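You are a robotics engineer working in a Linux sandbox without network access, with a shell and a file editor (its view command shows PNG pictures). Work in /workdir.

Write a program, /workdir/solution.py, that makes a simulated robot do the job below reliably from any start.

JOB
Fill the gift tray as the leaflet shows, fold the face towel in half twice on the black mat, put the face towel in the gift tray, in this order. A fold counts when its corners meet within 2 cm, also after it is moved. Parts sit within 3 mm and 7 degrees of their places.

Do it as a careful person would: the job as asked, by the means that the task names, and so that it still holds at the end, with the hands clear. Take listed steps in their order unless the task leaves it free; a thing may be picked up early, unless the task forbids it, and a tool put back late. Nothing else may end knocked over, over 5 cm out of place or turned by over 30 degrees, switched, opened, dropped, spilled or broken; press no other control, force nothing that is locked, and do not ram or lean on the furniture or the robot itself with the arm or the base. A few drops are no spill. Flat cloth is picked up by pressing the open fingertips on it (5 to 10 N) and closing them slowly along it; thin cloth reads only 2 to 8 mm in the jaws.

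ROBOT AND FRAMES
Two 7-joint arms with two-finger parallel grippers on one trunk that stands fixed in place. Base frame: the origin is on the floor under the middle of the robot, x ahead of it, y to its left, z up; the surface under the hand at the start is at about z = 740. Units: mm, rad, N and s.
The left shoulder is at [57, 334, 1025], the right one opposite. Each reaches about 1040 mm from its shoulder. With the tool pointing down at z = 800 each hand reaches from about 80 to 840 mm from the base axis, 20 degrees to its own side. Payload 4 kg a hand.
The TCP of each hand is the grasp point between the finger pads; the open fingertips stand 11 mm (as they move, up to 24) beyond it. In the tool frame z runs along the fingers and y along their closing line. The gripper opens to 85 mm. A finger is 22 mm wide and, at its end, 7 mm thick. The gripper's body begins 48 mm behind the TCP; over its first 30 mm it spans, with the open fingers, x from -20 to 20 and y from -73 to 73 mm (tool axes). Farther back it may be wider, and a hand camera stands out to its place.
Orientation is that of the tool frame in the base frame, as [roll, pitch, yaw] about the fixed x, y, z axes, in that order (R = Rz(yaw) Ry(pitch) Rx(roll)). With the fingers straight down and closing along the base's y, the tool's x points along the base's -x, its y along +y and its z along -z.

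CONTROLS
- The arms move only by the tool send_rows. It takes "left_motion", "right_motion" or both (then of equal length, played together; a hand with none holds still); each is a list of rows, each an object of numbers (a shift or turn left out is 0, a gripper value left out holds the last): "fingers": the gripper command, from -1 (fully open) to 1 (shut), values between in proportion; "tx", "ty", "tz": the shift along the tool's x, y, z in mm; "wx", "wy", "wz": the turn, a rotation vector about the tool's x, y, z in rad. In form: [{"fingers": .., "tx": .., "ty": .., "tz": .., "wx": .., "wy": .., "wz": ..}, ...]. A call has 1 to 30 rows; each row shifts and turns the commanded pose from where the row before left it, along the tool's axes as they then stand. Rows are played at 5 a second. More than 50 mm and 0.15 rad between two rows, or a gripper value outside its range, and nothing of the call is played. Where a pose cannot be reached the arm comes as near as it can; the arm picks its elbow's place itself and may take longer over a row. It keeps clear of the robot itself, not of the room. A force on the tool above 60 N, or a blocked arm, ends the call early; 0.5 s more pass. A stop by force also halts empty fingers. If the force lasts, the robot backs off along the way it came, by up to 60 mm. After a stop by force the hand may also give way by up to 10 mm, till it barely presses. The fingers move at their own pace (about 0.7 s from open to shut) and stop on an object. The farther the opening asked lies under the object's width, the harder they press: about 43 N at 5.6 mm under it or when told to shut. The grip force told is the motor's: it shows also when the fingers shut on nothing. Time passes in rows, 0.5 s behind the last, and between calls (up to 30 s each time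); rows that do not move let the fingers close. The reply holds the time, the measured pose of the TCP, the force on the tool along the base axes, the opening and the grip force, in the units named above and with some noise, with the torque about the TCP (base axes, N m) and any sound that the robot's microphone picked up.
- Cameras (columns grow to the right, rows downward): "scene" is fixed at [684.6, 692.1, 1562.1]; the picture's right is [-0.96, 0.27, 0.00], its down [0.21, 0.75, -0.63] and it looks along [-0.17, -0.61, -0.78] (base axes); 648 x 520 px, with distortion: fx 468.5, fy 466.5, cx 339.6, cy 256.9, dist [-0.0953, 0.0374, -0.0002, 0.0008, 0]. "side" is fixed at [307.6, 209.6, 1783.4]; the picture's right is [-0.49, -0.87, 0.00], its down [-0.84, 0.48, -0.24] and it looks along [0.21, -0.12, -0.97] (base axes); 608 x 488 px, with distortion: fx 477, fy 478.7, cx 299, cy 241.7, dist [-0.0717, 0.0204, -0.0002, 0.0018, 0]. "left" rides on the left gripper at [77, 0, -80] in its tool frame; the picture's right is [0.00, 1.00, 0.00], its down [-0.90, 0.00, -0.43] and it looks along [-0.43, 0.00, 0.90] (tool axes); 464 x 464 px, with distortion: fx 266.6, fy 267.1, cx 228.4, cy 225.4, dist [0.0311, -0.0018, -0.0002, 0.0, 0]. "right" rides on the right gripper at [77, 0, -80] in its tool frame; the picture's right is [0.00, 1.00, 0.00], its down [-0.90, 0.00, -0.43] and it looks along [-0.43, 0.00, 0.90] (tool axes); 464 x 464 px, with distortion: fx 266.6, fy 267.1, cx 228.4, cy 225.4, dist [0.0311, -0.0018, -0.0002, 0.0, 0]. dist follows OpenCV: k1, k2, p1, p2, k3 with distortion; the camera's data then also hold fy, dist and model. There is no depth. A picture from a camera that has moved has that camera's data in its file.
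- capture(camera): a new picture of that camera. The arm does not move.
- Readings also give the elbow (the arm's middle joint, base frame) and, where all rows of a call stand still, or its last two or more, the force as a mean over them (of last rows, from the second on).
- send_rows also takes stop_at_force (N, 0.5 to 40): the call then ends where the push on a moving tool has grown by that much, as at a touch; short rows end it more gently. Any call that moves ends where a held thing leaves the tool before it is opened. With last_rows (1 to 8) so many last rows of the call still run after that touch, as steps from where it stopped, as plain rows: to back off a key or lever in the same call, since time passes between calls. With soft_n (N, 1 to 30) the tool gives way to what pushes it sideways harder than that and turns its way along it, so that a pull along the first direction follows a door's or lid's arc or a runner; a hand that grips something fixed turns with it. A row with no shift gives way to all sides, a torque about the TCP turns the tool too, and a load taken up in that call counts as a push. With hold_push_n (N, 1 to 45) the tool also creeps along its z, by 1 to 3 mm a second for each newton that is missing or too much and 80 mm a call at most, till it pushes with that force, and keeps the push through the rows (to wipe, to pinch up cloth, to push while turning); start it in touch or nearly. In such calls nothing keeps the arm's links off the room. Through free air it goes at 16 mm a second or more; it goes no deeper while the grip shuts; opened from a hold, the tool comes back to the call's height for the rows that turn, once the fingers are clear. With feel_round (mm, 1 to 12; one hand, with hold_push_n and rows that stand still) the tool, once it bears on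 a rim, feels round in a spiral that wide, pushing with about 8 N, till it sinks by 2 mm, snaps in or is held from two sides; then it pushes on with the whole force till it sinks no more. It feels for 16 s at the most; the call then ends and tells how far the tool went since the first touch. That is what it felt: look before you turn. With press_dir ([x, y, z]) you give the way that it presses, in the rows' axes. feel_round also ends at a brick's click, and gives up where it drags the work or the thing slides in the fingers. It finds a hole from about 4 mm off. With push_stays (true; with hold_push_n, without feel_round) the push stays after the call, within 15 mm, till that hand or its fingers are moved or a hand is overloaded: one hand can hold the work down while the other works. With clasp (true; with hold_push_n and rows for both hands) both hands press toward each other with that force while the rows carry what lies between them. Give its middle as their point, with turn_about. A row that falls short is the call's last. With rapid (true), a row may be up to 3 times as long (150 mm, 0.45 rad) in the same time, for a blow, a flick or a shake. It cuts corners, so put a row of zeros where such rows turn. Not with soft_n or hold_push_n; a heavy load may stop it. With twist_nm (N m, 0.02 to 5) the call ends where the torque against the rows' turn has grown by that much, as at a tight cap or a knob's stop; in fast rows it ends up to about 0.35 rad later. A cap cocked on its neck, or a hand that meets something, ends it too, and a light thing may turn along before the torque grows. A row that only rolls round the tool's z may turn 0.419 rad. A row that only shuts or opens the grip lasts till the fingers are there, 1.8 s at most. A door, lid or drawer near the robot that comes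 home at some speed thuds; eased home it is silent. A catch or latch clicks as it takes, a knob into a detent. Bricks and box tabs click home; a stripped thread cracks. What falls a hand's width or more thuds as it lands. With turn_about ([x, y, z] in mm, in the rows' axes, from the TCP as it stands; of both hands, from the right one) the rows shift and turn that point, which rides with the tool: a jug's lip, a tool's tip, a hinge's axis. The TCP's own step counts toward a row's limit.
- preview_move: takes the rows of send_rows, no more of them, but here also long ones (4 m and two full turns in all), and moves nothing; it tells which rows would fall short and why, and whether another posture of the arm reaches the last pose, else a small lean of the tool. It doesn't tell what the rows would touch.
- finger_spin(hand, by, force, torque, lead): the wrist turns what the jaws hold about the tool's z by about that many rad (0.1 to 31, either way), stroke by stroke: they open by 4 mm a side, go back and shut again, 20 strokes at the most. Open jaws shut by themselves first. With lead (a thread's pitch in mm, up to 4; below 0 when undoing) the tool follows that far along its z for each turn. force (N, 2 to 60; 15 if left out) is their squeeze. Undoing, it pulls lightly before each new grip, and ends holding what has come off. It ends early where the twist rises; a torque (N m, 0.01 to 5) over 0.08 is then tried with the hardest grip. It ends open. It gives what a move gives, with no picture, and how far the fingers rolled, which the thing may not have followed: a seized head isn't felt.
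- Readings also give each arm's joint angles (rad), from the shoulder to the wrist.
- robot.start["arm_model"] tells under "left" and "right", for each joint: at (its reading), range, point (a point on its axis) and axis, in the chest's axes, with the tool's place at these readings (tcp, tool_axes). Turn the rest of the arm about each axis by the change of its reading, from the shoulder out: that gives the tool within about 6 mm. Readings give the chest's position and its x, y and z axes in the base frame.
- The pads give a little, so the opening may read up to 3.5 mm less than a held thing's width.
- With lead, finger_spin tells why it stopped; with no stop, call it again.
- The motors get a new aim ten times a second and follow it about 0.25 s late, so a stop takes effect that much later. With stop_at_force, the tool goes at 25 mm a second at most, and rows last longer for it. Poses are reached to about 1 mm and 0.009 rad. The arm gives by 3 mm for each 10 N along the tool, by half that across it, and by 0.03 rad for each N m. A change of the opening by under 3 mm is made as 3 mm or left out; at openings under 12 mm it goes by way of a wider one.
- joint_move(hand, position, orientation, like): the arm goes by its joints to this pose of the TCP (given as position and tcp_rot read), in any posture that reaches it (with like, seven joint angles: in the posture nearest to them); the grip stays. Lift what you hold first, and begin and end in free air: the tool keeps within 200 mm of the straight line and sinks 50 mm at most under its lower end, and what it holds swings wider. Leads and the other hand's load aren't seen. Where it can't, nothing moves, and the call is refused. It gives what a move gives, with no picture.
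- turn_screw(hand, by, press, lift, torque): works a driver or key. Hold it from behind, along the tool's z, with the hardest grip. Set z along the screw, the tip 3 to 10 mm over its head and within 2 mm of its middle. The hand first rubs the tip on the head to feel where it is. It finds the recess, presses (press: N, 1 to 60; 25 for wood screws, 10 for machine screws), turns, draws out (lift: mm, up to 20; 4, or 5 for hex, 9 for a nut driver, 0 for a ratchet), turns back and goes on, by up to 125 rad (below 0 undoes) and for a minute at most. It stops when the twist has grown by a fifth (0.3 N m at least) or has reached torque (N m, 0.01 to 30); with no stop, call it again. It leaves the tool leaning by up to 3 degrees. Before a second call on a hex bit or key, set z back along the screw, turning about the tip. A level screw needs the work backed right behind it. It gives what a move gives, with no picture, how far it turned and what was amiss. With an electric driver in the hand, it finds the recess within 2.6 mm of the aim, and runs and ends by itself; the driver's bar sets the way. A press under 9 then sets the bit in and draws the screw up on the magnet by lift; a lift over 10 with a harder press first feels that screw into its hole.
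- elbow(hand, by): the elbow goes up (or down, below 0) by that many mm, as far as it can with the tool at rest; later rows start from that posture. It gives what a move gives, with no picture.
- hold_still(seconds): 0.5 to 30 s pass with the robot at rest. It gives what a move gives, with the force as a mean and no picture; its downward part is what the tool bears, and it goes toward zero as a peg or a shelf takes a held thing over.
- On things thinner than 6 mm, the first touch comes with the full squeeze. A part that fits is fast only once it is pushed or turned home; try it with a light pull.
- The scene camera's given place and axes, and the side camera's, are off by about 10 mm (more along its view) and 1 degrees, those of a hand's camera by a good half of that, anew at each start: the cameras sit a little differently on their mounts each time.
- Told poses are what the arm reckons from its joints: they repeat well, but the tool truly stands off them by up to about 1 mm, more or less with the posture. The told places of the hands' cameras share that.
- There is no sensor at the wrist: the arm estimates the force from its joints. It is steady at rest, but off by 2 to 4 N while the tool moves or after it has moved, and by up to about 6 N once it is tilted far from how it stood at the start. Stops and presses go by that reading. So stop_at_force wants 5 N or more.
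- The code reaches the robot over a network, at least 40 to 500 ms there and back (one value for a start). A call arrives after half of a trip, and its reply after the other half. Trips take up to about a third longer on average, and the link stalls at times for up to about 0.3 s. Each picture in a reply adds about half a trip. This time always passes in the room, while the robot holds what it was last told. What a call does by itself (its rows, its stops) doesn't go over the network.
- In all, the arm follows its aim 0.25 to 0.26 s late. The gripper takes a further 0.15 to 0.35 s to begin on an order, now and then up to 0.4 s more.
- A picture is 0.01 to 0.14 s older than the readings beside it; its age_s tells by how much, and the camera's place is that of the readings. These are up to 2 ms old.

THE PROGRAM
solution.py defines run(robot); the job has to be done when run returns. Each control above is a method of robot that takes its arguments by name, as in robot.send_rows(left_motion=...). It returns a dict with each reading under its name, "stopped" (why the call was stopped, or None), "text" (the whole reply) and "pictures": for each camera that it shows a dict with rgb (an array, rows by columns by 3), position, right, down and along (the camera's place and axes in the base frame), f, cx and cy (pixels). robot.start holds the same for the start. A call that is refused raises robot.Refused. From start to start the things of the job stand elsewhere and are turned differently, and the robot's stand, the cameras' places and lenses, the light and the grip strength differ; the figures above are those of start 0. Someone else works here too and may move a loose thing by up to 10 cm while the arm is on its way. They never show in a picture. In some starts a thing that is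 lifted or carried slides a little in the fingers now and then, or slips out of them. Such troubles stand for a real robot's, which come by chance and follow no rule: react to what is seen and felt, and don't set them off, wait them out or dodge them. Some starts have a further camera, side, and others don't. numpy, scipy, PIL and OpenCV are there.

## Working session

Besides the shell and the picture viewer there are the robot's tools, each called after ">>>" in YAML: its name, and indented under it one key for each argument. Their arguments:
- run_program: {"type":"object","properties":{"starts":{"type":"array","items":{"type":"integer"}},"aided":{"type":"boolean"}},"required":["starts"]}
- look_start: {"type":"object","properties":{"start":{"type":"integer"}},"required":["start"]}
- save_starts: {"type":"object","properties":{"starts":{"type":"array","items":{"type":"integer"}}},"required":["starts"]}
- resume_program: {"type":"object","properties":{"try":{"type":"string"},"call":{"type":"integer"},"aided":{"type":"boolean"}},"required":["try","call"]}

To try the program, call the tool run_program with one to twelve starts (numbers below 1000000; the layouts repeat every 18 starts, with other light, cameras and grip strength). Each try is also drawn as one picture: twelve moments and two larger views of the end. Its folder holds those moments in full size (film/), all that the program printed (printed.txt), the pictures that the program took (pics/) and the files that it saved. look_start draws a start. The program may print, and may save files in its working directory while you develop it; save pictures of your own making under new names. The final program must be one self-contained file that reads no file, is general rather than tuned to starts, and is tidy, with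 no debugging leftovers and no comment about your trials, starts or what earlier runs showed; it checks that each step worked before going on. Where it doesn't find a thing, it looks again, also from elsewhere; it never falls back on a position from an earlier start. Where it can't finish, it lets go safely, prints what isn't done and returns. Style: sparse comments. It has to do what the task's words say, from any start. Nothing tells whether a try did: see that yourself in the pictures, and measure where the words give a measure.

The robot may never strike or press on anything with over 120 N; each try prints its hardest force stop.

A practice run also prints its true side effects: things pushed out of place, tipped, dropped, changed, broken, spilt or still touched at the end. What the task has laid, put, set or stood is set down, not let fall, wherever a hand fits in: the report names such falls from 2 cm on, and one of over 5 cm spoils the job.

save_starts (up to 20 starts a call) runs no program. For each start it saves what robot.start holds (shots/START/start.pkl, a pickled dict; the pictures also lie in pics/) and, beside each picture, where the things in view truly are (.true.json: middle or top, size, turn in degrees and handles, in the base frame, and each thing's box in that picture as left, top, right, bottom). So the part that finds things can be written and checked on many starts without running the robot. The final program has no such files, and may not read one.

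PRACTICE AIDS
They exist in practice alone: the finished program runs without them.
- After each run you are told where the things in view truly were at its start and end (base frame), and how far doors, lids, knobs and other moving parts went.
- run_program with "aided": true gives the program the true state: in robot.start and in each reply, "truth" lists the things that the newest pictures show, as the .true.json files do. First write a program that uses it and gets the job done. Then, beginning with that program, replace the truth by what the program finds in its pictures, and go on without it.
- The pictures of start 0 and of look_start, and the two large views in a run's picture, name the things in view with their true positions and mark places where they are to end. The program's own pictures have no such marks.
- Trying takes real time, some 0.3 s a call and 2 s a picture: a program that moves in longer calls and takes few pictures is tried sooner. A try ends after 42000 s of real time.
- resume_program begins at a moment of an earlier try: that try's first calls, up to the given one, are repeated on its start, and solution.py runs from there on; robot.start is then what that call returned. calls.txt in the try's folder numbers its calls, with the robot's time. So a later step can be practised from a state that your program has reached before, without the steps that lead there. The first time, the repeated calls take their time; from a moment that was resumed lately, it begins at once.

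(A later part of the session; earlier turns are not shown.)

View /workdir/view/a.png

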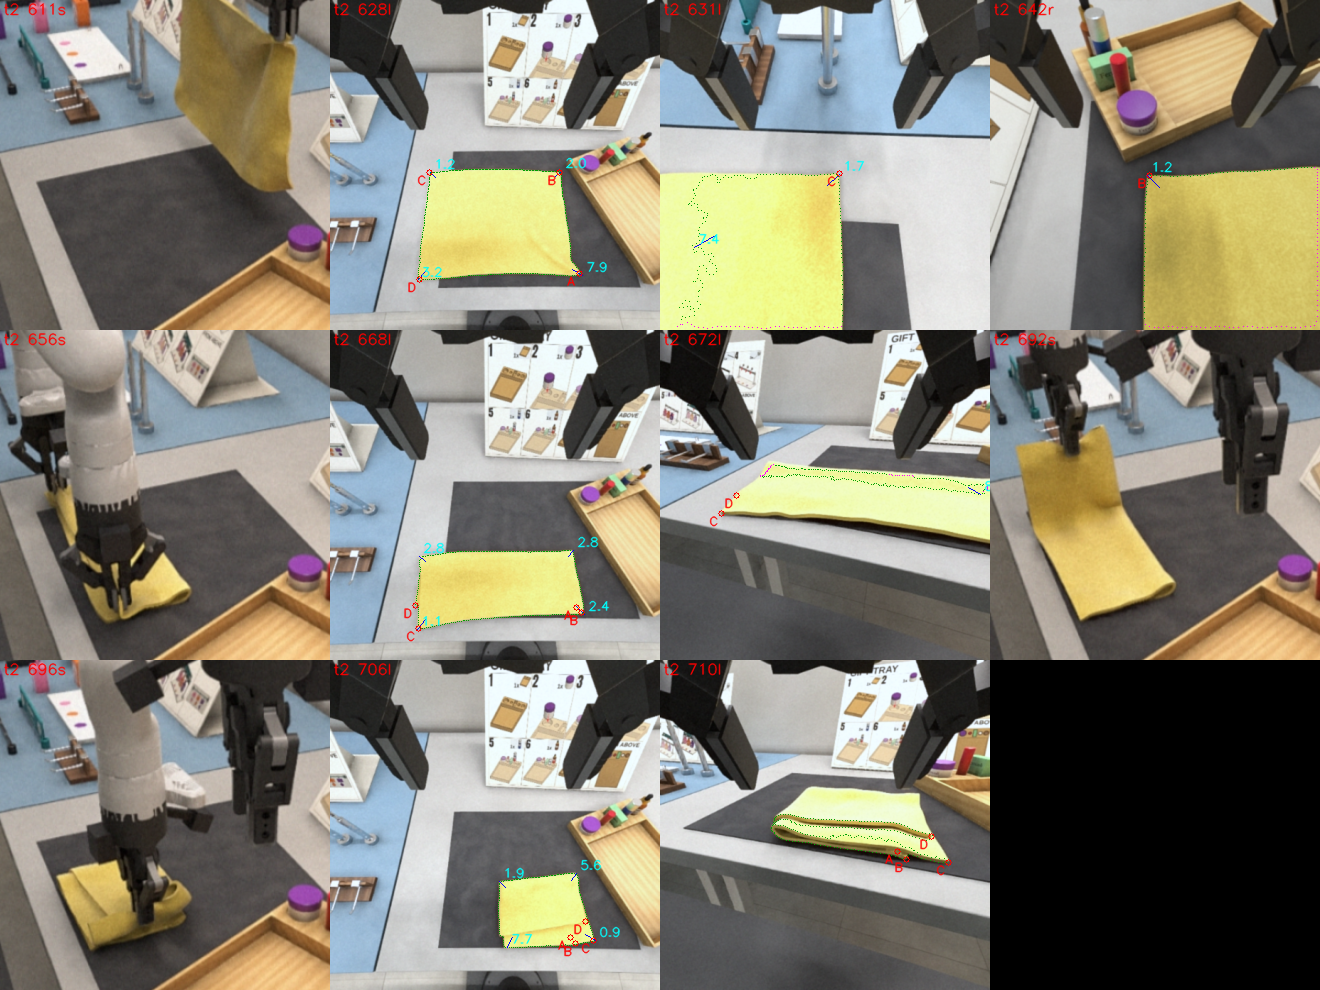

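```bash
cd /workdir && wc -l src/*.py dev/*.py && cat dev/mk.sh && cat src/a_head.py src/b_view.py
```

```text
   127 src/a_head.py
   206 src/b_view.py
   240 src/c_things.py
   153 src/d_hands.py
   258 src/e_room.py
   315 src/f_fill.py
    86 src/g_cloth.py
   211 src/h_towel.py
    11 src/z_run.py
   101 dev/base.py
   103 dev/debug.py
     6 dev/ed.py
    44 dev/exp.py
    42 dev/lab.py
    23 dev/sheet.py
    22 dev/state.py
    12 dev/summ.py
    24 dev/t_col.py
    19 dev/t_crop.py
     5 dev/t_e.py
    15 dev/t_find.py
     4 dev/t_h.py
    15 dev/t_lay.py
    24 dev/t_mat.py
    12 dev/t_s.py
    13 dev/t_see.py
    14 dev/t_spot.py
    36 dev/t_tray.py
    21 dev/t_tw.py
    29 dev/vis.py
    24 dev/x_drop.py
     2 dev/x_fill.py
    28 dev/x_pinch.py
    11 dev/x_state.py
    26 dev/x_t1.py
  2282 total
#!/bin/bash
# mk.sh [extra files]: development build;  mk.sh final: clean build
cd /workdir
if [ "$1" = final ]; then cat src/*.py | grep -v '#D$' > solution.py; else cat src/*.py dev/debug.py "$@" > solution.py; fi
python -m py_compile solution.py && rm -rf __pycache__
"""Fill the gift tray, fold the face towel twice on the mat and lay it in the tray.

Lengths are in mm and angles in rad, in the base frame unless a comment says otherwise.
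"""
from copy import copy
from dataclasses import dataclass, replace
from itertools import permutations, product

import cv2
import numpy as np
from scipy.ndimage import gaussian_filter1d, maximum_filter1d
from scipy.optimize import least_squares
from scipy.spatial.transform import Rotation

PI = np.pi
SIDES = ("left", "right")
SIGN = {"left": 1, "right": -1}
OTHER = {"left": "right", "right": "left"}

TABLE_Z = 740.0
MAT_Z = 742.0
MAT_SIZE = (340.0, 430.0)

# Tray frame: origin in the middle of its top, x towards the pockets.
TRAY_SIZE = (305.5, 192.0)
TRAY_HEIGHT = 30.0
BAY_X, BAY_SIZE = -31.8, (230.0, 181.7)
BAY_DEPTH = 25.0
POCKET_X, POCKET_DEPTH = 117.8, 17.5


class Trouble(Exception):
    """A step that could not be done."""


# ---------------------------------------------------------------- geometry

def unit(v):
    v = np.asarray(v, float)
    return v / (np.linalg.norm(v, axis=-1, keepdims=True) + 1e-12)


def norm(v):
    return np.linalg.norm(v, axis=-1)


def heading(angle):
    return np.stack([np.cos(angle), np.sin(angle)], -1)


def angle_of(v):
    return np.arctan2(v[..., 1], v[..., 0])


def across(v):
    return np.stack([-v[..., 1], v[..., 0]], -1)


def wrap(angle, period=2 * PI):
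    return (angle + period / 2) % period - period / 2


def pose(xy, z, yaw=0.0, tilt=(0.0, 0.0)):
    """Place, yaw about the vertical, then a tilt that swings the lower end towards `tilt`."""
    return np.array([xy[0], xy[1], z, yaw, tilt[0], tilt[1]], float)


def turn_of(q):
    return (Rotation.from_rotvec([q[5], -q[4], 0]) * Rotation.from_rotvec([0, 0, q[3]])).as_matrix()


def pose_of(place, turn, near_yaw=0.0):
    tilt = -unit(turn[:2, 2]) * np.arccos(np.clip(turn[2, 2], -1, 1))
    x_axis = Rotation.from_rotvec([-tilt[1], tilt[0], 0]).apply(turn[:, 0])
    return np.r_[place, near_yaw + wrap(angle_of(x_axis) - near_yaw), tilt]


def to_base(q, points):
    return np.asarray(points, float) @ turn_of(q).T + q[:3]


def to_local(q, points):
    return (np.asarray(points, float) - q[:3]) @ turn_of(q)


def carried(q, hand, new_hand):
    """The pose of a held thing after the hand has moved."""
    turn = turn_of(new_hand) @ turn_of(hand).T
    return pose_of(new_hand[:3] + turn @ (q[:3] - hand[:3]), turn @ turn_of(q))


def raised(q, by):
    return q + [0, 0, by, 0, 0, 0]


def at_height(q, z):
    return raised(q, z - q[2])


def flat(xy, z=0.0):
    xy = np.asarray(xy, float)
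    return np.concatenate([xy, np.broadcast_to(z, xy.shape[:-1])[..., None]], -1)


def rectangle(size, centre=(0, 0), step=6.0, inset=3.0):
    """Points along a rectangle's sides, with their outward normals."""
    points, normals = [], []
    for axis, side in product((0, 1), (1, -1)):
        half = size[1 - axis] / 2 - inset
        normal = np.eye(2)[axis] * side
        along = np.linspace(-half, half, max(3, int(2 * half / step)))
        points.append(centre + normal * size[axis] / 2 + np.outer(along, across(normal)))
        normals.append(np.tile(normal, (len(along), 1)))
    return np.vstack(points), np.vstack(normals)


def circle(diameter, centre=(0, 0), count=28):
    normals = heading(np.arange(count) * 2 * PI / count)
    return centre + normals * diameter / 2, normals


def box_gap(q, size, xy):
    """Distance of points outside a level rectangle; below 0 inside."""
    ahead = heading(q[3])
    offset = np.asarray(xy, float) - q[:2]
    over = np.abs(np.stack([offset @ ahead, offset @ across(ahead)], -1)) - np.divide(size, 2)
    return norm(np.maximum(over, 0)) + np.minimum(over.max(-1), 0)


# ---------------------------------------------------------------- pictures

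def band(x, low, high, soft):
    return np.clip(np.minimum(x - low, high - x) / soft + 0.5, 0, 1)


def sample(image, uv):
    uv = np.asarray(uv, np.float32)
    grid = uv if uv.ndim == 3 else uv.reshape(1, -1, 2)
    found = cv2.remap(image, grid, None, cv2.INTER_LINEAR, borderMode=cv2.BORDER_CONSTANT)
    return found.reshape(uv.shape[:-1] + image.shape[2:])


class View:
    """A hand camera's picture. `mount` is that camera's shift and turn from its told place."""

    def __init__(self, picture, mount, opening=85.0):
        self.mount = mount
        self.told_eye = np.array(picture["position"], float)
        self.told_axes = np.array([picture["right"], picture["down"], picture["along"]], float)
        self.lens = np.array([[picture["f"], 0, picture["cx"]],
                              [0, picture.get("fy", picture["f"]), picture["cy"]], [0, 0, 1.0]])
        self.dist = np.array(picture.get("dist", np.zeros(5)), float)
        raw = cv2.GaussianBlur(picture["rgb"].astype(np.float32) / 255, (0, 0), 0.6)
        self.clear = self.past_fingers(raw.shape[:2], opening)
        self.rgb = self.balanced(raw)
        self.hue, self.sat, self.val = cv2.split(cv2.cvtColor(self.rgb, cv2.COLOR_RGB2HSV))
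        self.tints = {}

    def past_fingers(self, shape, opening):
        """1 where the gripper does not block the view."""
        inner = opening / 250
        finger = np.array([[inner - 0.05, 0.2], [inner, 0.13], [inner + 0.16, 0.13], [inner + 0.45, 0.4],
                           [2, 0.4], [2, 2], [0, 2], [0, 0.66], [inner - 0.05, 0.66], [inner - 0.02, 0.45],
                           [inner - 0.05, 0.33]])
        clear = np.zeros(shape, np.float32)
        clear[2:-2, 2:-2] = 1
        for side in (1, -1):
            corners = finger * [side, 1] * np.diag(self.lens)[:2] + self.lens[:2, 2]
            cv2.fillPoly(clear, [corners.astype(np.int32)], 0)
        return clear

    def balanced(self, raw):
        """The picture with the grey of the table and mat made neutral."""
        gain = np.ones(3, np.float32)
        pixels = raw[::3, ::3][self.clear[::3, ::3] > 0]
        pixels = pixels[(pixels.max(1) < 0.97) & (pixels.max(1) > 0.15)]
        for limit in (0.2, 0.1):
            tinted = pixels * gain
            grey = pixels[np.ptp(tinted, axis=1) < limit * tinted.max(1)]
            if len(grey) > 300:
                gain = np.median(grey.mean(1, keepdims=True) / grey, axis=0)
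        return raw * gain

    @property
    def eye(self):
        return self.told_eye + self.mount[:3] @ self.told_axes

    @property
    def axes(self):
        return Rotation.from_rotvec(self.mount[3:]).as_matrix() @ self.told_axes

    def project(self, points):
        seen = (np.asarray(points, float) - self.eye) @ self.axes.T
        x, y = np.moveaxis(np.clip(seen[..., :2] / np.maximum(seen[..., 2:], 1e-3), -1.6, 1.6), -1, 0)
        k1, k2, p1, p2, k3 = self.dist
        r2 = x * x + y * y
        gain = 1 + r2 * (k1 + r2 * (k2 + r2 * k3))
        bent = np.stack([x * gain + 2 * p1 * x * y + p2 * (r2 + 2 * x * x),
                         y * gain + 2 * p2 * x * y + p1 * (r2 + 2 * y * y)], -1)
        return bent * np.diag(self.lens)[:2] + self.lens[:2, 2]

    def on_plane(self, uv, z):
        ideal = cv2.undistortPoints(np.asarray(uv, float).reshape(-1, 1, 2), self.lens, self.dist)[:, 0]
        rays = flat(ideal, 1.0) @ self.axes
        return self.eye + rays * (z - self.eye[2]) / np.minimum(rays[:, 2:], -0.05)

    def sees(self, points):
        return sample(self.clear, self.project(points)) > 0.99

    def without(self, bodies):
        """This view with what lies behind the hulls of some point sets left out."""
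        view = copy(self)
        view.clear = self.clear.copy()
        for points in bodies:
            hull = cv2.convexHull(np.round(self.project(points)).astype(np.int32))
            cv2.fillConvexPoly(view.clear, hull, 0)
            cv2.polylines(view.clear, [hull], True, 0, 3)
        return view

    def tint(self, low, high, sat, val=0.12):
        """0 to 1: how well each pixel lies in a range of hues, in degrees."""
        key = (low, high, sat, val)
        if key not in self.tints:
            hue = (self.hue - low + 30) % 360 - 30
            self.tints[key] = band(hue, 0, high - low, 4) * band(self.sat, sat, 9, 0.1) * band(self.val, val, 9, 0.06)
        return self.tints[key]


class Grid:
    """A plan of the table."""

    def __init__(self, low, high, cell):
        self.low, self.cell = np.array(low, float), cell
        xs, ys = (np.arange(a, b, cell) for a, b in zip(low, high))
        self.xy = np.stack(np.meshgrid(xs, ys), -1)

    def plan(self, views, image_of, z):
        """Mean of the views' images on the plane at z, and where any of them sees it."""
        total = count = 0
        for view in views:
            uv = view.project(flat(self.xy, z))
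            seen = sample(view.clear, uv) > 0.99
            total, count = total + sample(image_of(view), uv) * seen, count + seen
        return (total / np.maximum(count, 1)).astype(np.float32), count > 0

    def cells(self, xy):
        return (np.asarray(xy, float) - self.low) / self.cell


def find_rectangle(grid, likeness, size, yaws):
    """Best (score, place, yaw) of a rectangle that is like the thing inside and unlike it round about."""
    span = np.arange(-(n := int(np.hypot(*size) / 2 / grid.cell) + 6), n + 1) * grid.cell
    offsets = np.stack(np.meshgrid(span, span), -1)
    best = (-np.inf, None, None)
    for yaw in yaws:
        gap = box_gap(pose((0, 0), 0, yaw), size, offsets)
        inside, rim, ring = gap < 0, (gap < 0) & (gap > -25), (gap > 3) & (gap < 25)
        kernel = (inside / inside.sum() + rim / rim.sum() - ring / ring.sum()) / 3
        score = cv2.filter2D(likeness, -1, kernel.astype(np.float32), borderType=cv2.BORDER_CONSTANT)
        at = np.unravel_index(score.argmax(), score.shape)
        if score[at] > best[0]:
            best = (float(score[at]), grid.xy[at], yaw)
    return best


def find_edges(view, image, points, tangents, outward, reach):
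    """Where `image` rises most in the outward direction near each outline point.

    Returns the places in the picture, the normals there and the strength of each edge.
    """
    uv = view.project(points)
    normal = unit(across(view.project(points + tangents) - uv))
    normal *= np.sign(np.sum(normal * (view.project(points + outward) - uv), 1))[:, None]
    steps = np.arange(-reach - 1.5, reach + 1.6, 0.5)
    line = uv[:, None] + normal[:, None] * steps[:, None]
    profile = sum(sample(image, line + side * across(normal)[:, None]) for side in (-1, 0, 1)) / 3
    rise = profile[:, 4:] - profile[:, :-4]
    rise = norm(rise) if rise.ndim == 3 else rise
    index = np.argmax(rise[:, 1:-1] * (1 - 0.4 * (steps[3:-3] / reach) ** 2), 1) + 1
    before, peak, after = (rise[np.arange(len(uv)), index + k] for k in (-1, 0, 1))
    shift = np.clip((after - before) / np.maximum(2 * (2 * peak - before - after), 1e-6), -1, 1)
    usable = (sample(view.clear, line).min(1) > 0.99) & (peak >= np.maximum(before, after))
    return uv + normal * (steps[index + 2] + shift / 2)[:, None], normal, peak * usable


def fit_outline(views, outline, start, spread, reaches, mount_spread=None):
    """Move a thing's pose until its outline lies on the pictures' edges.

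    outline(view, pose) yields (image, points, tangents, outward), the vectors in the thing's frame.
    With mount_spread the camera's mount is fitted too. Returns the pose and the share of the
    visible outline that lies on an edge.
    """
    mount = views[0].mount
    free = 6 if mount_spread is None else 12
    prior = np.r_[start, mount][:free]
    scale = np.r_[spread, () if mount_spread is None else mount_spread]
    state, visible = np.zeros(free), 0

    def apply(x):
        values = prior + x * scale
        if free > 6:
            mount[:] = values[6:]
        return values[:6]

    def misses(x):
        q = apply(x)
        return np.concatenate([np.sum((view.project(to_base(q, points)) - edge) * normal, 1)
                               for view, points, edge, normal, _ in matches])

    for reach in reaches:
        q, matches, visible = apply(state), [], 0
        turn = turn_of(q)
        for view in views:
            for image, points, tangents, outward in outline(view, q):
                if not len(points):
                    continue
                placed = to_base(q, points)
                edge, normal, strength = find_edges(view, image, placed, tangents @ turn.T,
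                                                    outward @ turn.T, reach)
                found = strength > 0.025
                visible += view.sees(placed).sum()
                matches.append((view, points[found], edge[found], normal[found], strength[found]))
        if sum(len(match[1]) for match in matches) < 12:
            return apply(np.zeros(free)), 0.0
        weight = np.sqrt(np.minimum(np.concatenate([match[4] for match in matches]) / 0.1, 1))
        soft = reach / 4

        def cost(x):
            miss = misses(x) / soft
            return np.r_[weight * soft * np.sign(miss) * np.sqrt(np.log1p(miss ** 2)), x * 0.7]

        state = least_squares(cost, state, method="lm", max_nfev=8 * free).x
    return apply(state), float(np.sum(np.abs(misses(state)) < 1.2) / max(visible, 1))
```

```bash
cd /workdir && cat src/d_hands.py
```

```text
# ---------------------------------------------------------------- hands

# A hand's pose has z pointing back along the tool, the jaws closing along y and the camera towards -x.
TOOL_AXES = np.diag([-1.0, 1.0, -1.0])
ROW_KEYS = ("tx", "ty", "tz", "wx", "wy", "wz")
WRIST_LENGTH, NEAREST, REACH = 309.5, 265.0, 724.0
WRIST_TURN = (0.1, 5.55)
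OPEN = 85.0


class Slip(Trouble):
    """The held thing has left the fingers."""


def shoulder(side):
    return np.array([60.0, 330.0 * SIGN[side], 1025.0])


def azimuth(side, place):
    return angle_of(np.asarray(place)[:2] - shoulder(side)[:2])


def stretch(side, q):
    return norm(to_base(q, (0, 0, WRIST_LENGTH)) - shoulder(side))


def leaned(side, q):
    """The pose, leaned outwards or inwards as far as it takes to reach it."""
    q = np.array(q, float)
    while not NEAREST < stretch(side, q) < REACH and norm(q[4:]) < 1.1:
        q[4:] += 0.01 * heading(azimuth(side, q)) * np.sign(stretch(side, q) - REACH + 1)
    return q


def wrist_yaws(side, place, yaw, period=2 * PI):
    """The yaws equal to this one that the wrist can take up at that place."""
    low, high = WRIST_TURN
    start = azimuth(side, place)
    return start + SIGN[side] * np.arange((SIGN[side] * (yaw - start) - low) % period + low, high, period)


def nearest_yaw(side, place, yaw):
    start = azimuth(side, place)
    return start + SIGN[side] * np.clip(SIGN[side] * (yaw - start), *WRIST_TURN)


def tip_length(opening):
    """How far the fingertips stand beyond the TCP."""
    return np.sqrt(57.15 ** 2 - (opening / 2 - 5) ** 2) - 33.15


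def gripper_points(opening):
    half, tip = opening / 2, tip_length(opening)
    slices = [(-tip, 11, half + 7), (15 - tip, 11, half + 10), (35 - tip, 12, half + 16), (30, 18, half / 2 + 44)]
    points = [(x * a, y * b, z) for z, x, outer in slices for y in (half, outer) for a in (-1, 0, 1) for b in (-1, 1)]
    points += product((-22, 22), (-70, -45, -20, 0, 20, 45, 70), (48, 75))
    points += product((-100, -77, -55), (-22, 0, 22), (58, 100))
    return np.vstack([points] + [flat(circle(width, count=12)[0], z) for width, z in ((100, 85), (110, 130), (170, 180))])


class Hands:
    def __init__(self, robot):
        self.robot, self.readings = robot, robot.start
        self.mount = {side: np.zeros(6) for side in SIDES}

    def read(self, side, name):
        return np.array(self.readings[f"{side}_{name}"], float)

    def width(self, side):
        return float(self.read(side, "grip_width"))

    def holds(self, side):
        return self.width(side) > 1.5 and self.read(side, "grip_force") > 8

    def pose(self, side):
        place = self.read(side, "position")
        turn = Rotation.from_euler("xyz", self.read(side, "tcp_rot")).as_matrix() @ TOOL_AXES
        roll = 2.9 - self.read(side, "joint angles")[6]
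        return pose_of(place, turn, azimuth(side, place) + SIGN[side] * roll)

    def rows(self, side, path, widths):
        rows = []
        for before, after in zip([self.pose(side)] + path, path):
            axes = turn_of(before) @ TOOL_AXES
            turn = Rotation.from_matrix(axes.T @ turn_of(after) @ TOOL_AXES).as_rotvec()
            rows.append(dict(zip(ROW_KEYS, np.r_[(after[:3] - before[:3]) @ axes, turn].tolist())))
        if widths is not None:
            for row, width in zip(rows, np.broadcast_to(widths, len(rows))):
                row["fingers"] = float(np.clip(1 - 2 * width / OPEN, -1, 1))
        return rows

    def play(self, paths, widths=None, slack=15.0, **options):
        """Follow lists of poses together. True if a touch ended the move."""
        count = max(map(len, paths.values()))
        rows = {side: self.rows(side, path, (widths or {}).get(side)) for side, path in paths.items()}
        for first in range(0, count, 30):
            motions = {f"{side}_motion": rows[side][first:first + 30] for side in paths}
            self.readings = self.robot.send_rows(**motions, **options)
            log_call(self, paths, min(first + 30, count) - 1, options)  #D
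            stopped = self.readings["stopped"]
            if stopped and "left the tool" in stopped:
                raise Slip("it slipped out of the fingers")
            if stopped and "stop_at_force" in options:
                return True
            if stopped and "feel_round" not in options:
                raise Trouble(stopped)
            for side, path in paths.items():
                miss = norm(self.pose(side)[:3] - path[min(first + 30, count) - 1][:3])
                if miss > slack and "hold_push_n" not in options:
                    raise Trouble(f"the {side} hand fell short of its aim")
        return False

    def paths(self, goals, step):
        """Straight lines through each hand's poses, which the hands pass at the same times."""
        paths = {side: [self.pose(side)] for side in goals}
        stops = {side: np.reshape(goals[side], (-1, 6)) for side in goals}
        for leg in range(max(map(len, stops.values()))):
            gaps = {side: leaned(side, poses[min(leg, len(poses) - 1)]) - paths[side][-1] for side, poses in stops.items()}
            count = 1 + int(max(max(norm(gap[:3]) / step, (abs(gap[3]) + norm(gap[4:])) / 0.135) for gap in gaps.values()))
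            for side, gap in gaps.items():
                paths[side] += list(paths[side][-1] + np.outer(np.arange(1, count + 1) / count, gap))
        return {side: path[1:] + path[-1:] for side, path in paths.items()}

    def move(self, goals, widths=None, step=42.0, **options):
        return self.play(self.paths(goals, step), widths, **options)

    def travel(self, goals, height, widths=None, slack=15.0):
        """Go to each hand's goal, no lower than `height` on the way across."""
        here = {side: self.pose(side) for side in goals}
        legs = [{side: at_height(q, max(q[2], height)) for side, q in ends.items()} for ends in (here, goals)] + [goals]
        if all(q[2] > height - 2 for q in goals.values()):
            del legs[1]
        if all(q[2] > height - 2 for q in here.values()):
            del legs[0]
        self.move({side: [leg[side] for leg in legs] for side in goals}, widths, slack=slack)

    def settle(self, side, goal):
        for _ in range(3):
            miss = goal - self.pose(side)
            if norm(miss[:2]) < 0.4 and abs(miss[2]) < 1.5 and norm(miss[3:]) < 0.008:
                break
            self.move({side: goal - 0.35 * np.clip(miss, -1, 1) * [1, 1, 1, 0, 0, 0]}, step=15)

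    def grip(self, widths, count=1, **options):
        ramps = {side: np.linspace(self.width(side), width, count + 1)[1:] for side, width in widths.items()}
        self.play({side: [self.pose(side)] * count for side in widths}, ramps, **options)

    def look(self, side):
        reply = self.robot.capture(camera=side)
        log_capture(self, side, reply)  #D
        return View(reply["pictures"][side], self.mount[side], self.width(side))
```

```bash
cd /workdir && cat src/g_cloth.py src/h_towel.py src/z_run.py
```

```text
# ---------------------------------------------------------------- the towel in pictures

TOWEL_SHORT, TOWEL_LONG = 250.0, 350.0
CLOTH_Z = 746.0


@dataclass(frozen=True)
class Corner:
    place: np.ndarray
    inward: np.ndarray
    flaw: float     # 0 for a sharp right angle with straight sides, over 4 for a poor one
    angle: float = PI / 2
    held_by: str = None


def towel_image(view):
    """0 to 1: how much of each pixel is towel."""
    yellow, chroma = view.tint(*TOWEL_TINT), view.sat * view.val
    usual = np.median(chroma[yellow > 0.9]) if (yellow > 0.9).any() else 1.0
    return band(view.hue, *TOWEL_TINT[:2], 4) * np.clip(chroma / (0.8 * usual), 0, 1)


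class Outline:
    """The towel's outline on the plane at z, counterclockwise, a point to every 2 mm."""

    def __init__(self, view, centre, z=CLOTH_Z):
        self.view, self.z = view, z
        grid = Grid(np.subtract(centre, 400), np.add(centre, 400), 1.6)
        towel, seen = grid.plan([view], towel_image, z)
        contours = cv2.findContours((towel > 0.5).astype(np.uint8), cv2.RETR_EXTERNAL, cv2.CHAIN_APPROX_NONE)[0]
        cells = max(contours, key=cv2.contourArea, default=np.zeros((1, 1, 2), np.int32))
        self.area = cv2.contourArea(cells) * grid.cell ** 2
        if self.area < 2500:
            raise Trouble("the towel is not to be seen")
        cells = cells[::-1 if cv2.contourArea(cells, True) < 0 else 1, 0]
        ring = gaussian_filter1d(grid.low + cells * grid.cell, 1.2, axis=0, mode="wrap")
        run = np.r_[0, np.cumsum(norm(np.diff(ring, axis=0)))]
        self.points = np.stack([np.interp(np.arange(0, run[-1], 2.0), run, column) for column in ring.T], -1)
        seen = cv2.erode(seen.astype(np.uint8), np.ones((5, 5)))
        self.seen = sample(seen.astype(np.float32), grid.cells(self.points)) > 0.99
        self.centre = self.points.mean(0)

    def corners(self):
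        points, count = self.points, len(self.points)
        back, ahead = (unit(np.roll(points, shift, 0) - points) for shift in (9, -9))
        sharpness = np.where(np.sum(across(ahead) * back, 1) > 0, np.sum(back * ahead, 1), -1)
        found = []
        for i in np.flatnonzero((sharpness == maximum_filter1d(sharpness, 17, mode="wrap")) & (sharpness > -0.75)):
            arms = [(i + sense * np.arange(4, 21)) % count for sense in (-1, 1)]
            if not self.seen[i]:
                continue
            middles = [points[arm].mean(0) for arm in arms]
            ways = [unit(points[arm[9:]].mean(0) - points[arm[:8]].mean(0)) for arm in arms]
            bent = sum(np.std(points[arm] @ across(way)) for arm, way in zip(arms, ways))
            angle = np.arccos(np.clip(ways[0] @ ways[1], -1, 1))
            normals = across(np.array(ways))
            meet = np.linalg.lstsq(normals, np.sum(normals * middles, 1), rcond=0.1)[0]
            blunt = norm(meet - points[i])
            inward = unit(middles[0] + middles[1] - 2 * points[i]) if blunt > 6 else unit(ways[0] + ways[1])
            found.append(Corner(meet if blunt < 6 else points[i] - inward, inward,
                                abs(angle - PI / 2) / 0.17 + bent / 0.7 + max(blunt - 2, 0) / 1.5, angle))
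        return sorted(found, key=lambda corner: corner.flaw)

    def corner_near(self, xy, within):
        near = [corner for corner in self.corners() if norm(corner.place - xy) < within]
        return min(near, key=lambda corner: corner.flaw + norm(corner.place - xy) * 4 / within, default=None)

    def edge_share(self, start, end):
        """How much of the way between two places runs along an edge of the cloth that is in view."""
        way = unit(end - start)
        along, aside = np.arange(40, norm(end - start) - 40, 3.0), np.arange(-16, 16.1, 1.0)
        uv = self.view.project(flat(start + along[:, None, None] * way + aside[:, None] * across(way), self.z + 3))
        shade = gaussian_filter1d(np.log(sample(self.view.rgb, uv).sum(-1) + 0.1), 1.5, axis=0)
        slope = np.abs(shade[:, 3:] - shade[:, :-3])
        seen = sample(self.view.clear, uv).min(1) > 0.99
        total = 0 * slope[0]
        for row in np.minimum(slope[seen] / 0.1, 1):
            total = np.maximum(total, maximum_filter1d(total, 3) - 0.3) + row
        return total.max() / max(seen.sum(), 40)

    def box(self):
        """The four corners of the smallest rectangle round it: near right, far right, far left, near left."""
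        corners = cv2.boxPoints(cv2.minAreaRect(self.points.astype(np.float32))).astype(float)
        return corners[np.argsort(angle_of(corners - corners.mean(0)))]


# ---------------------------------------------------------------- the towel

PINCH_Z = 768.5     # of the TCP, with the fingertips on one layer
PINCH_OPENING = 36.0
DEPTH = 14.0        # of a pinch from the edge that the jaws close across
INSET = 20.0        # of a pinch from the corner
HANG_Z = 1190.0


class Towel:
    def __init__(self, table):
        self.table, self.hands = table, table.hands
        self.trail = {}     # for each hand that holds cloth, the angle from its yaw to where the cloth runs

    # -- looking

    def outline(self, side, z=CLOTH_Z):
        table = self.table
        tray = to_base(table.tray, np.array(list(product((-0.5, 0.5), (-0.5, 0.5), (-1, 0)))) * (*TRAY_SIZE, TRAY_HEIGHT))
        hidden = [tray] + [part.hull(q) for part, q in table.places.items()]
        hidden += [to_base(self.hands.pose(other), gripper_points(10)[:-24]) for other in self.trail if other != side]
        return Outline(self.hands.look(side).without(hidden), table.mat[:2] + (0, 80), z)

    def overview(self, centre, height=1140.0):
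        goal = self.table.outlook("left", centre - (15, 0), height)
        if not self.trail:
            self.table.make_room("left", goal, centre - (0, 100))
        self.hands.travel({"left": goal}, OVER_Z, {"left": OPEN}, 80)
        outline = self.outline("left")
        log("overview", outline.area, outline.box().round().astype(int).tolist(), outline.corners()[:5], towel_truth())  #D
        return outline

    def right_edge(self):
        """The least y at which the towel and the hands keep clear of the tray."""
        table = self.table
        tray = to_base(table.tray, flat(rectangle(TRAY_SIZE, inset=0)[0]))[:, 1].max()
        parts = max([part.hull(table.pocket(part))[:, 1].max() for part in table.filled], default=-np.inf)
        return max(table.mat[1] - TOWEL_LONG / 2, tray + 18, parts + 38)

    # -- holding

    def holding(self, side, xy, z, inward):
        """The pose that holds the cloth at xy with the cloth leaving the fingers in that direction."""
        near = self.hands.pose(side)[3] if len(self.trail) > 1 else azimuth(side, xy) + SIGN[side] * np.mean(WRIST_TURN)
        q = pose(xy, z, nearest_yaw(side, xy, near + wrap(angle_of(np.asarray(inward, float)) - self.trail[side] - near)))
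        while q[2] < OVER_Z and self.table.gap(to_base(leaned(side, q), gripper_points(45))).min() < 5:
            q = raised(q, 5)
        return q

    def pinch_pose(self, side, xy, ridge):
        """Jaws across the ridge that they are to raise, and if it may be, the camera over that ridge."""
        def cost(q):
            gap = self.table.gap(to_base(leaned(side, q), gripper_points(PINCH_OPENING))).min()
            return max(8 - gap, 0) + 3 * (heading(q[3]) @ ridge > 0)

        return min((pose(xy, PINCH_Z, yaw) for yaw in wrist_yaws(side, xy, angle_of(ridge), PI)), key=cost)

    def pinch(self, side, xy, ridge, opening=PINCH_OPENING, over=22):
        hands, q = self.hands, leaned(side, self.pinch_pose(side, xy, ridge))
        hands.move({side: [at_height(q, max(850, min(hands.pose(side)[2], 880))), raised(q, over)]}, {side: opening})
        if not hands.move({side: raised(q, -14)}, step=4, stop_at_force=5):
            raise Trouble("the fingers found no towel")
        touch = hands.pose(side)  #D
        hands.grip({side: 0}, int(opening / 3.6), hold_push_n=7)
        log("   pinch", side, touch[:3], touch[4:], hands.width(side), hands.read(side, "grip_force"))  #D
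        if hands.width(side) < 1.5:
            raise Trouble("the fingers did not get hold of the towel")
        self.trail[side] = wrap(angle_of(ridge) - q[3])

    def corner_grip(self, side, corner, along):
        """Place, ridge and opening: across the edge that runs nearest to `along`, or across a folded tip."""
        if corner.angle < 1.15:
            return corner.place + 30 * corner.inward, corner.inward, 44.0
        sense = 1 if across(corner.inward) @ along > 0 else -1
        ridge = heading(angle_of(corner.inward) + sense * min(corner.angle, 2.0) / 2)
        return corner.place + INSET * ridge - sense * DEPTH * across(ridge), ridge, PINCH_OPENING

    def take_corner(self, side, corner, along=None):
        """Look at a corner from close by, and pinch it. `along` is the edge to be held, if that is known."""
        way = np.array([0.0, -SIGN[side]]) if along is None else along
        q = self.pinch_pose(side, *self.corner_grip(side, corner, way)[:2])
        self.hands.travel({side: at_height(q, 880)}, 880, {side: OPEN})
        close = self.outline(side).corner_near(corner.place, 22)
        log("corner", side, corner, close, corner_truth(close or corner))  #D
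        if close is None:
            raise Trouble("the towel's corner is not where it was")
        self.pinch(side, *self.corner_grip(side, close, way))
        self.trail[side] = wrap(angle_of(close.inward if along is None else along) - self.hands.pose(side)[3])
        return close

    def move(self, goals, step=30.0, **options):
        touched = self.hands.move(goals, step=step, **options)
        if any(self.hands.width(side) < 1.5 for side in self.trail):
            raise Slip("the towel slipped out of the fingers")
        return touched

    def release(self, *sides):
        hands = self.hands
        hands.grip(dict.fromkeys(sides, 45.0), 3)
        hands.move({side: [raised(hands.pose(side), 30), raised(hands.pose(side), 120)] for side in sides}, step=25)
        for side in sides:
            self.trail.pop(side, None)

    def both(self, centre, span, z):
        """Poses for both hands side by side, with the cloth running from one to the other."""
        return {side: self.holding(side, np.add(centre, (0, SIGN[side] * span / 2)), z, (0, -SIGN[side]))
                for side in SIDES}

    def span(self):
        return norm(self.hands.pose("left")[:3] - self.hands.pose("right")[:3])

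    def sweep(self, stops, step=25.0):
        self.move({side: [stop[side] for stop in stops] for side in SIDES}, step)

    # -- spreading it out

    def trail_out(self):
        """Hang the towel from the left hand and draw it along the table; return the corner at its tail."""
        table, way = self.table, unit((-0.35, 1))
        start = np.array([table.mat[0] + 25, max(self.right_edge() + 10, table.mat[1] - 60)])
        self.move({"left": [raised(self.hands.pose("left"), 60), self.holding("left", start, HANG_Z, -way)]})
        self.move({"left": self.holding("left", start + 400 * way, 965, -way)}, 22)
        self.hands.travel({"right": table.outlook("right", start + 60 * way, 960)}, 960, {"right": OPEN})
        outline = self.outline("right")
        tip = outline.points[np.argmin(outline.points @ way)]
        log("tail", tip, outline.corner_near(tip, 25), towel_truth())  #D
        return outline.corner_near(tip, 25) or Corner(tip, way, 9.0)

    def lay_diagonal(self, outline):
        """Get hold of two opposite corners and lay the towel down between them; the right hand keeps its hold."""
        table = self.table
        first = min(outline.corners(), key=lambda corner: corner.flaw - norm(corner.place - outline.centre) / 30)
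        self.take_corner("left", first)
        self.take_corner("right", self.trail_out())
        span = np.hypot(TOWEL_LONG, TOWEL_SHORT) - 2 * np.hypot(INSET, DEPTH)
        y = min(self.right_edge() + 40 + span, table.mat[1] + 305) - span / 2
        front, middle, back = (np.array([table.mat[0] + x, y]) for x in (-175, -35, 115))
        self.move({"right": raised(self.hands.pose("right"), 40)})
        self.sweep([self.both(middle, span - 70, 1010)])
        self.move(self.both(middle, span, 1010), 4, stop_at_force=6)
        span = self.span()
        log("diagonal", span, *[self.hands.read(side, "ft_force") for side in SIDES], towel_truth(self.hands))  #D
        self.sweep([self.both(front, span, 1000), self.both(back, span, PINCH_Z + 8)])
        self.release("left")
        return self.overview(back + (-125, 60), 1060)

    def long_side(self, outline):
        """For each hand a corner of a long side that nothing covers, or None."""
        corners = [corner for corner in outline.corners() if corner.flaw < 14]
        for side, trail in self.trail.items():
            q = self.hands.pose(side)
            corners.append(Corner(q[:2] - INSET * heading(q[3] + trail), heading(q[3] + trail), 0.0, held_by=side))
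        options = []
        for left, right in permutations(corners, 2):
            way = left.place - right.place
            if way[1] > 150 and (off := abs(norm(way) - TOWEL_LONG)) < 28:
                share = outline.edge_share(left.place, right.place)
                log("   side", left, right, off, share)  #D
                if share > 0.7:
                    options.append(((left.flaw + right.flaw) / 60 + off / 150 - share, {"left": left, "right": right}))
        return cheapest(options)[1]

    def lay_flat(self, corners, middle):
        """Take a long side by its corners and draw the towel out on the mat towards the robot."""
        hands = self.hands
        for side in SIDES:
            if corners[side].held_by != side:
                if side in self.trail:
                    self.release(side)
                self.take_corner(side, corners[side], unit(corners[OTHER[side]].place - corners[side].place))
        self.move({side: raised(hands.pose(side), 50) for side in SIDES})
        self.sweep([self.both(middle + (100, 0), 280, 1050)])
        self.move(self.both(middle + (100, 0), TOWEL_LONG - 2 * INSET + 2, 1050), 4, stop_at_force=6)
        span = self.span()
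        log("edge", span, *[self.hands.read(side, "ft_force") for side in SIDES], towel_truth(self.hands))  #D
        self.sweep([self.both(middle + (x, 0), span, z) for x, z in ((165, 1010), (-85, 800), (-125, PINCH_Z + 5))])
        self.release(*SIDES)

    # -- folding

    def arc(self, side, end, height):
        start = self.hands.pose(side)
        return [raised(start + (end - start) * (1 - np.cos(angle)) / 2, height * np.sin(angle))
                for angle in np.linspace(0.5, PI, 8)]

    def first_fold(self, outline):
        """Bring the far corners onto the near ones."""
        corners = [outline.corner_near(xy, 30) for xy in outline.box()]
        log("flat", corners)  #D
        if any(corner is None for corner in corners):
            raise Trouble("the towel does not lie flat")
        ends = {}
        for side, far, near, other in (("left", 2, 3, 1), ("right", 1, 0, 2)):
            along = unit(corners[other].place - corners[far].place)
            self.take_corner(side, corners[far], along)
            back = unit(corners[far].place - corners[near].place)
            ends[side] = pose(corners[near].place + INSET * along + 26 * back, PINCH_Z + 10, self.hands.pose(side)[3])
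        self.move({side: self.arc(side, ends[side], 88) for side in SIDES}, 20)
        log("folding", towel_truth(self.hands))  #D
        self.release(*SIDES)

    def finish(self):
        table = self.table
        table.refresh()
        table.cloth = np.zeros((0, 2))
        middle = np.array([table.mat[0], self.right_edge() + TOWEL_LONG / 2])
        self.lay_flat(self.long_side(self.lay_diagonal(self.overview(table.mat[:2] + (0, 70)))), middle)
        self.first_fold(self.overview(middle - (25, 0)))
        self.overview(middle)


def run(robot):
    hands = Hands(robot)
    table = Table(hands)
    table.survey()
    try:
        Filler(table).fill()
        Towel(table).finish()
    except Trouble as trouble:
        print("Not done:", trouble)
```

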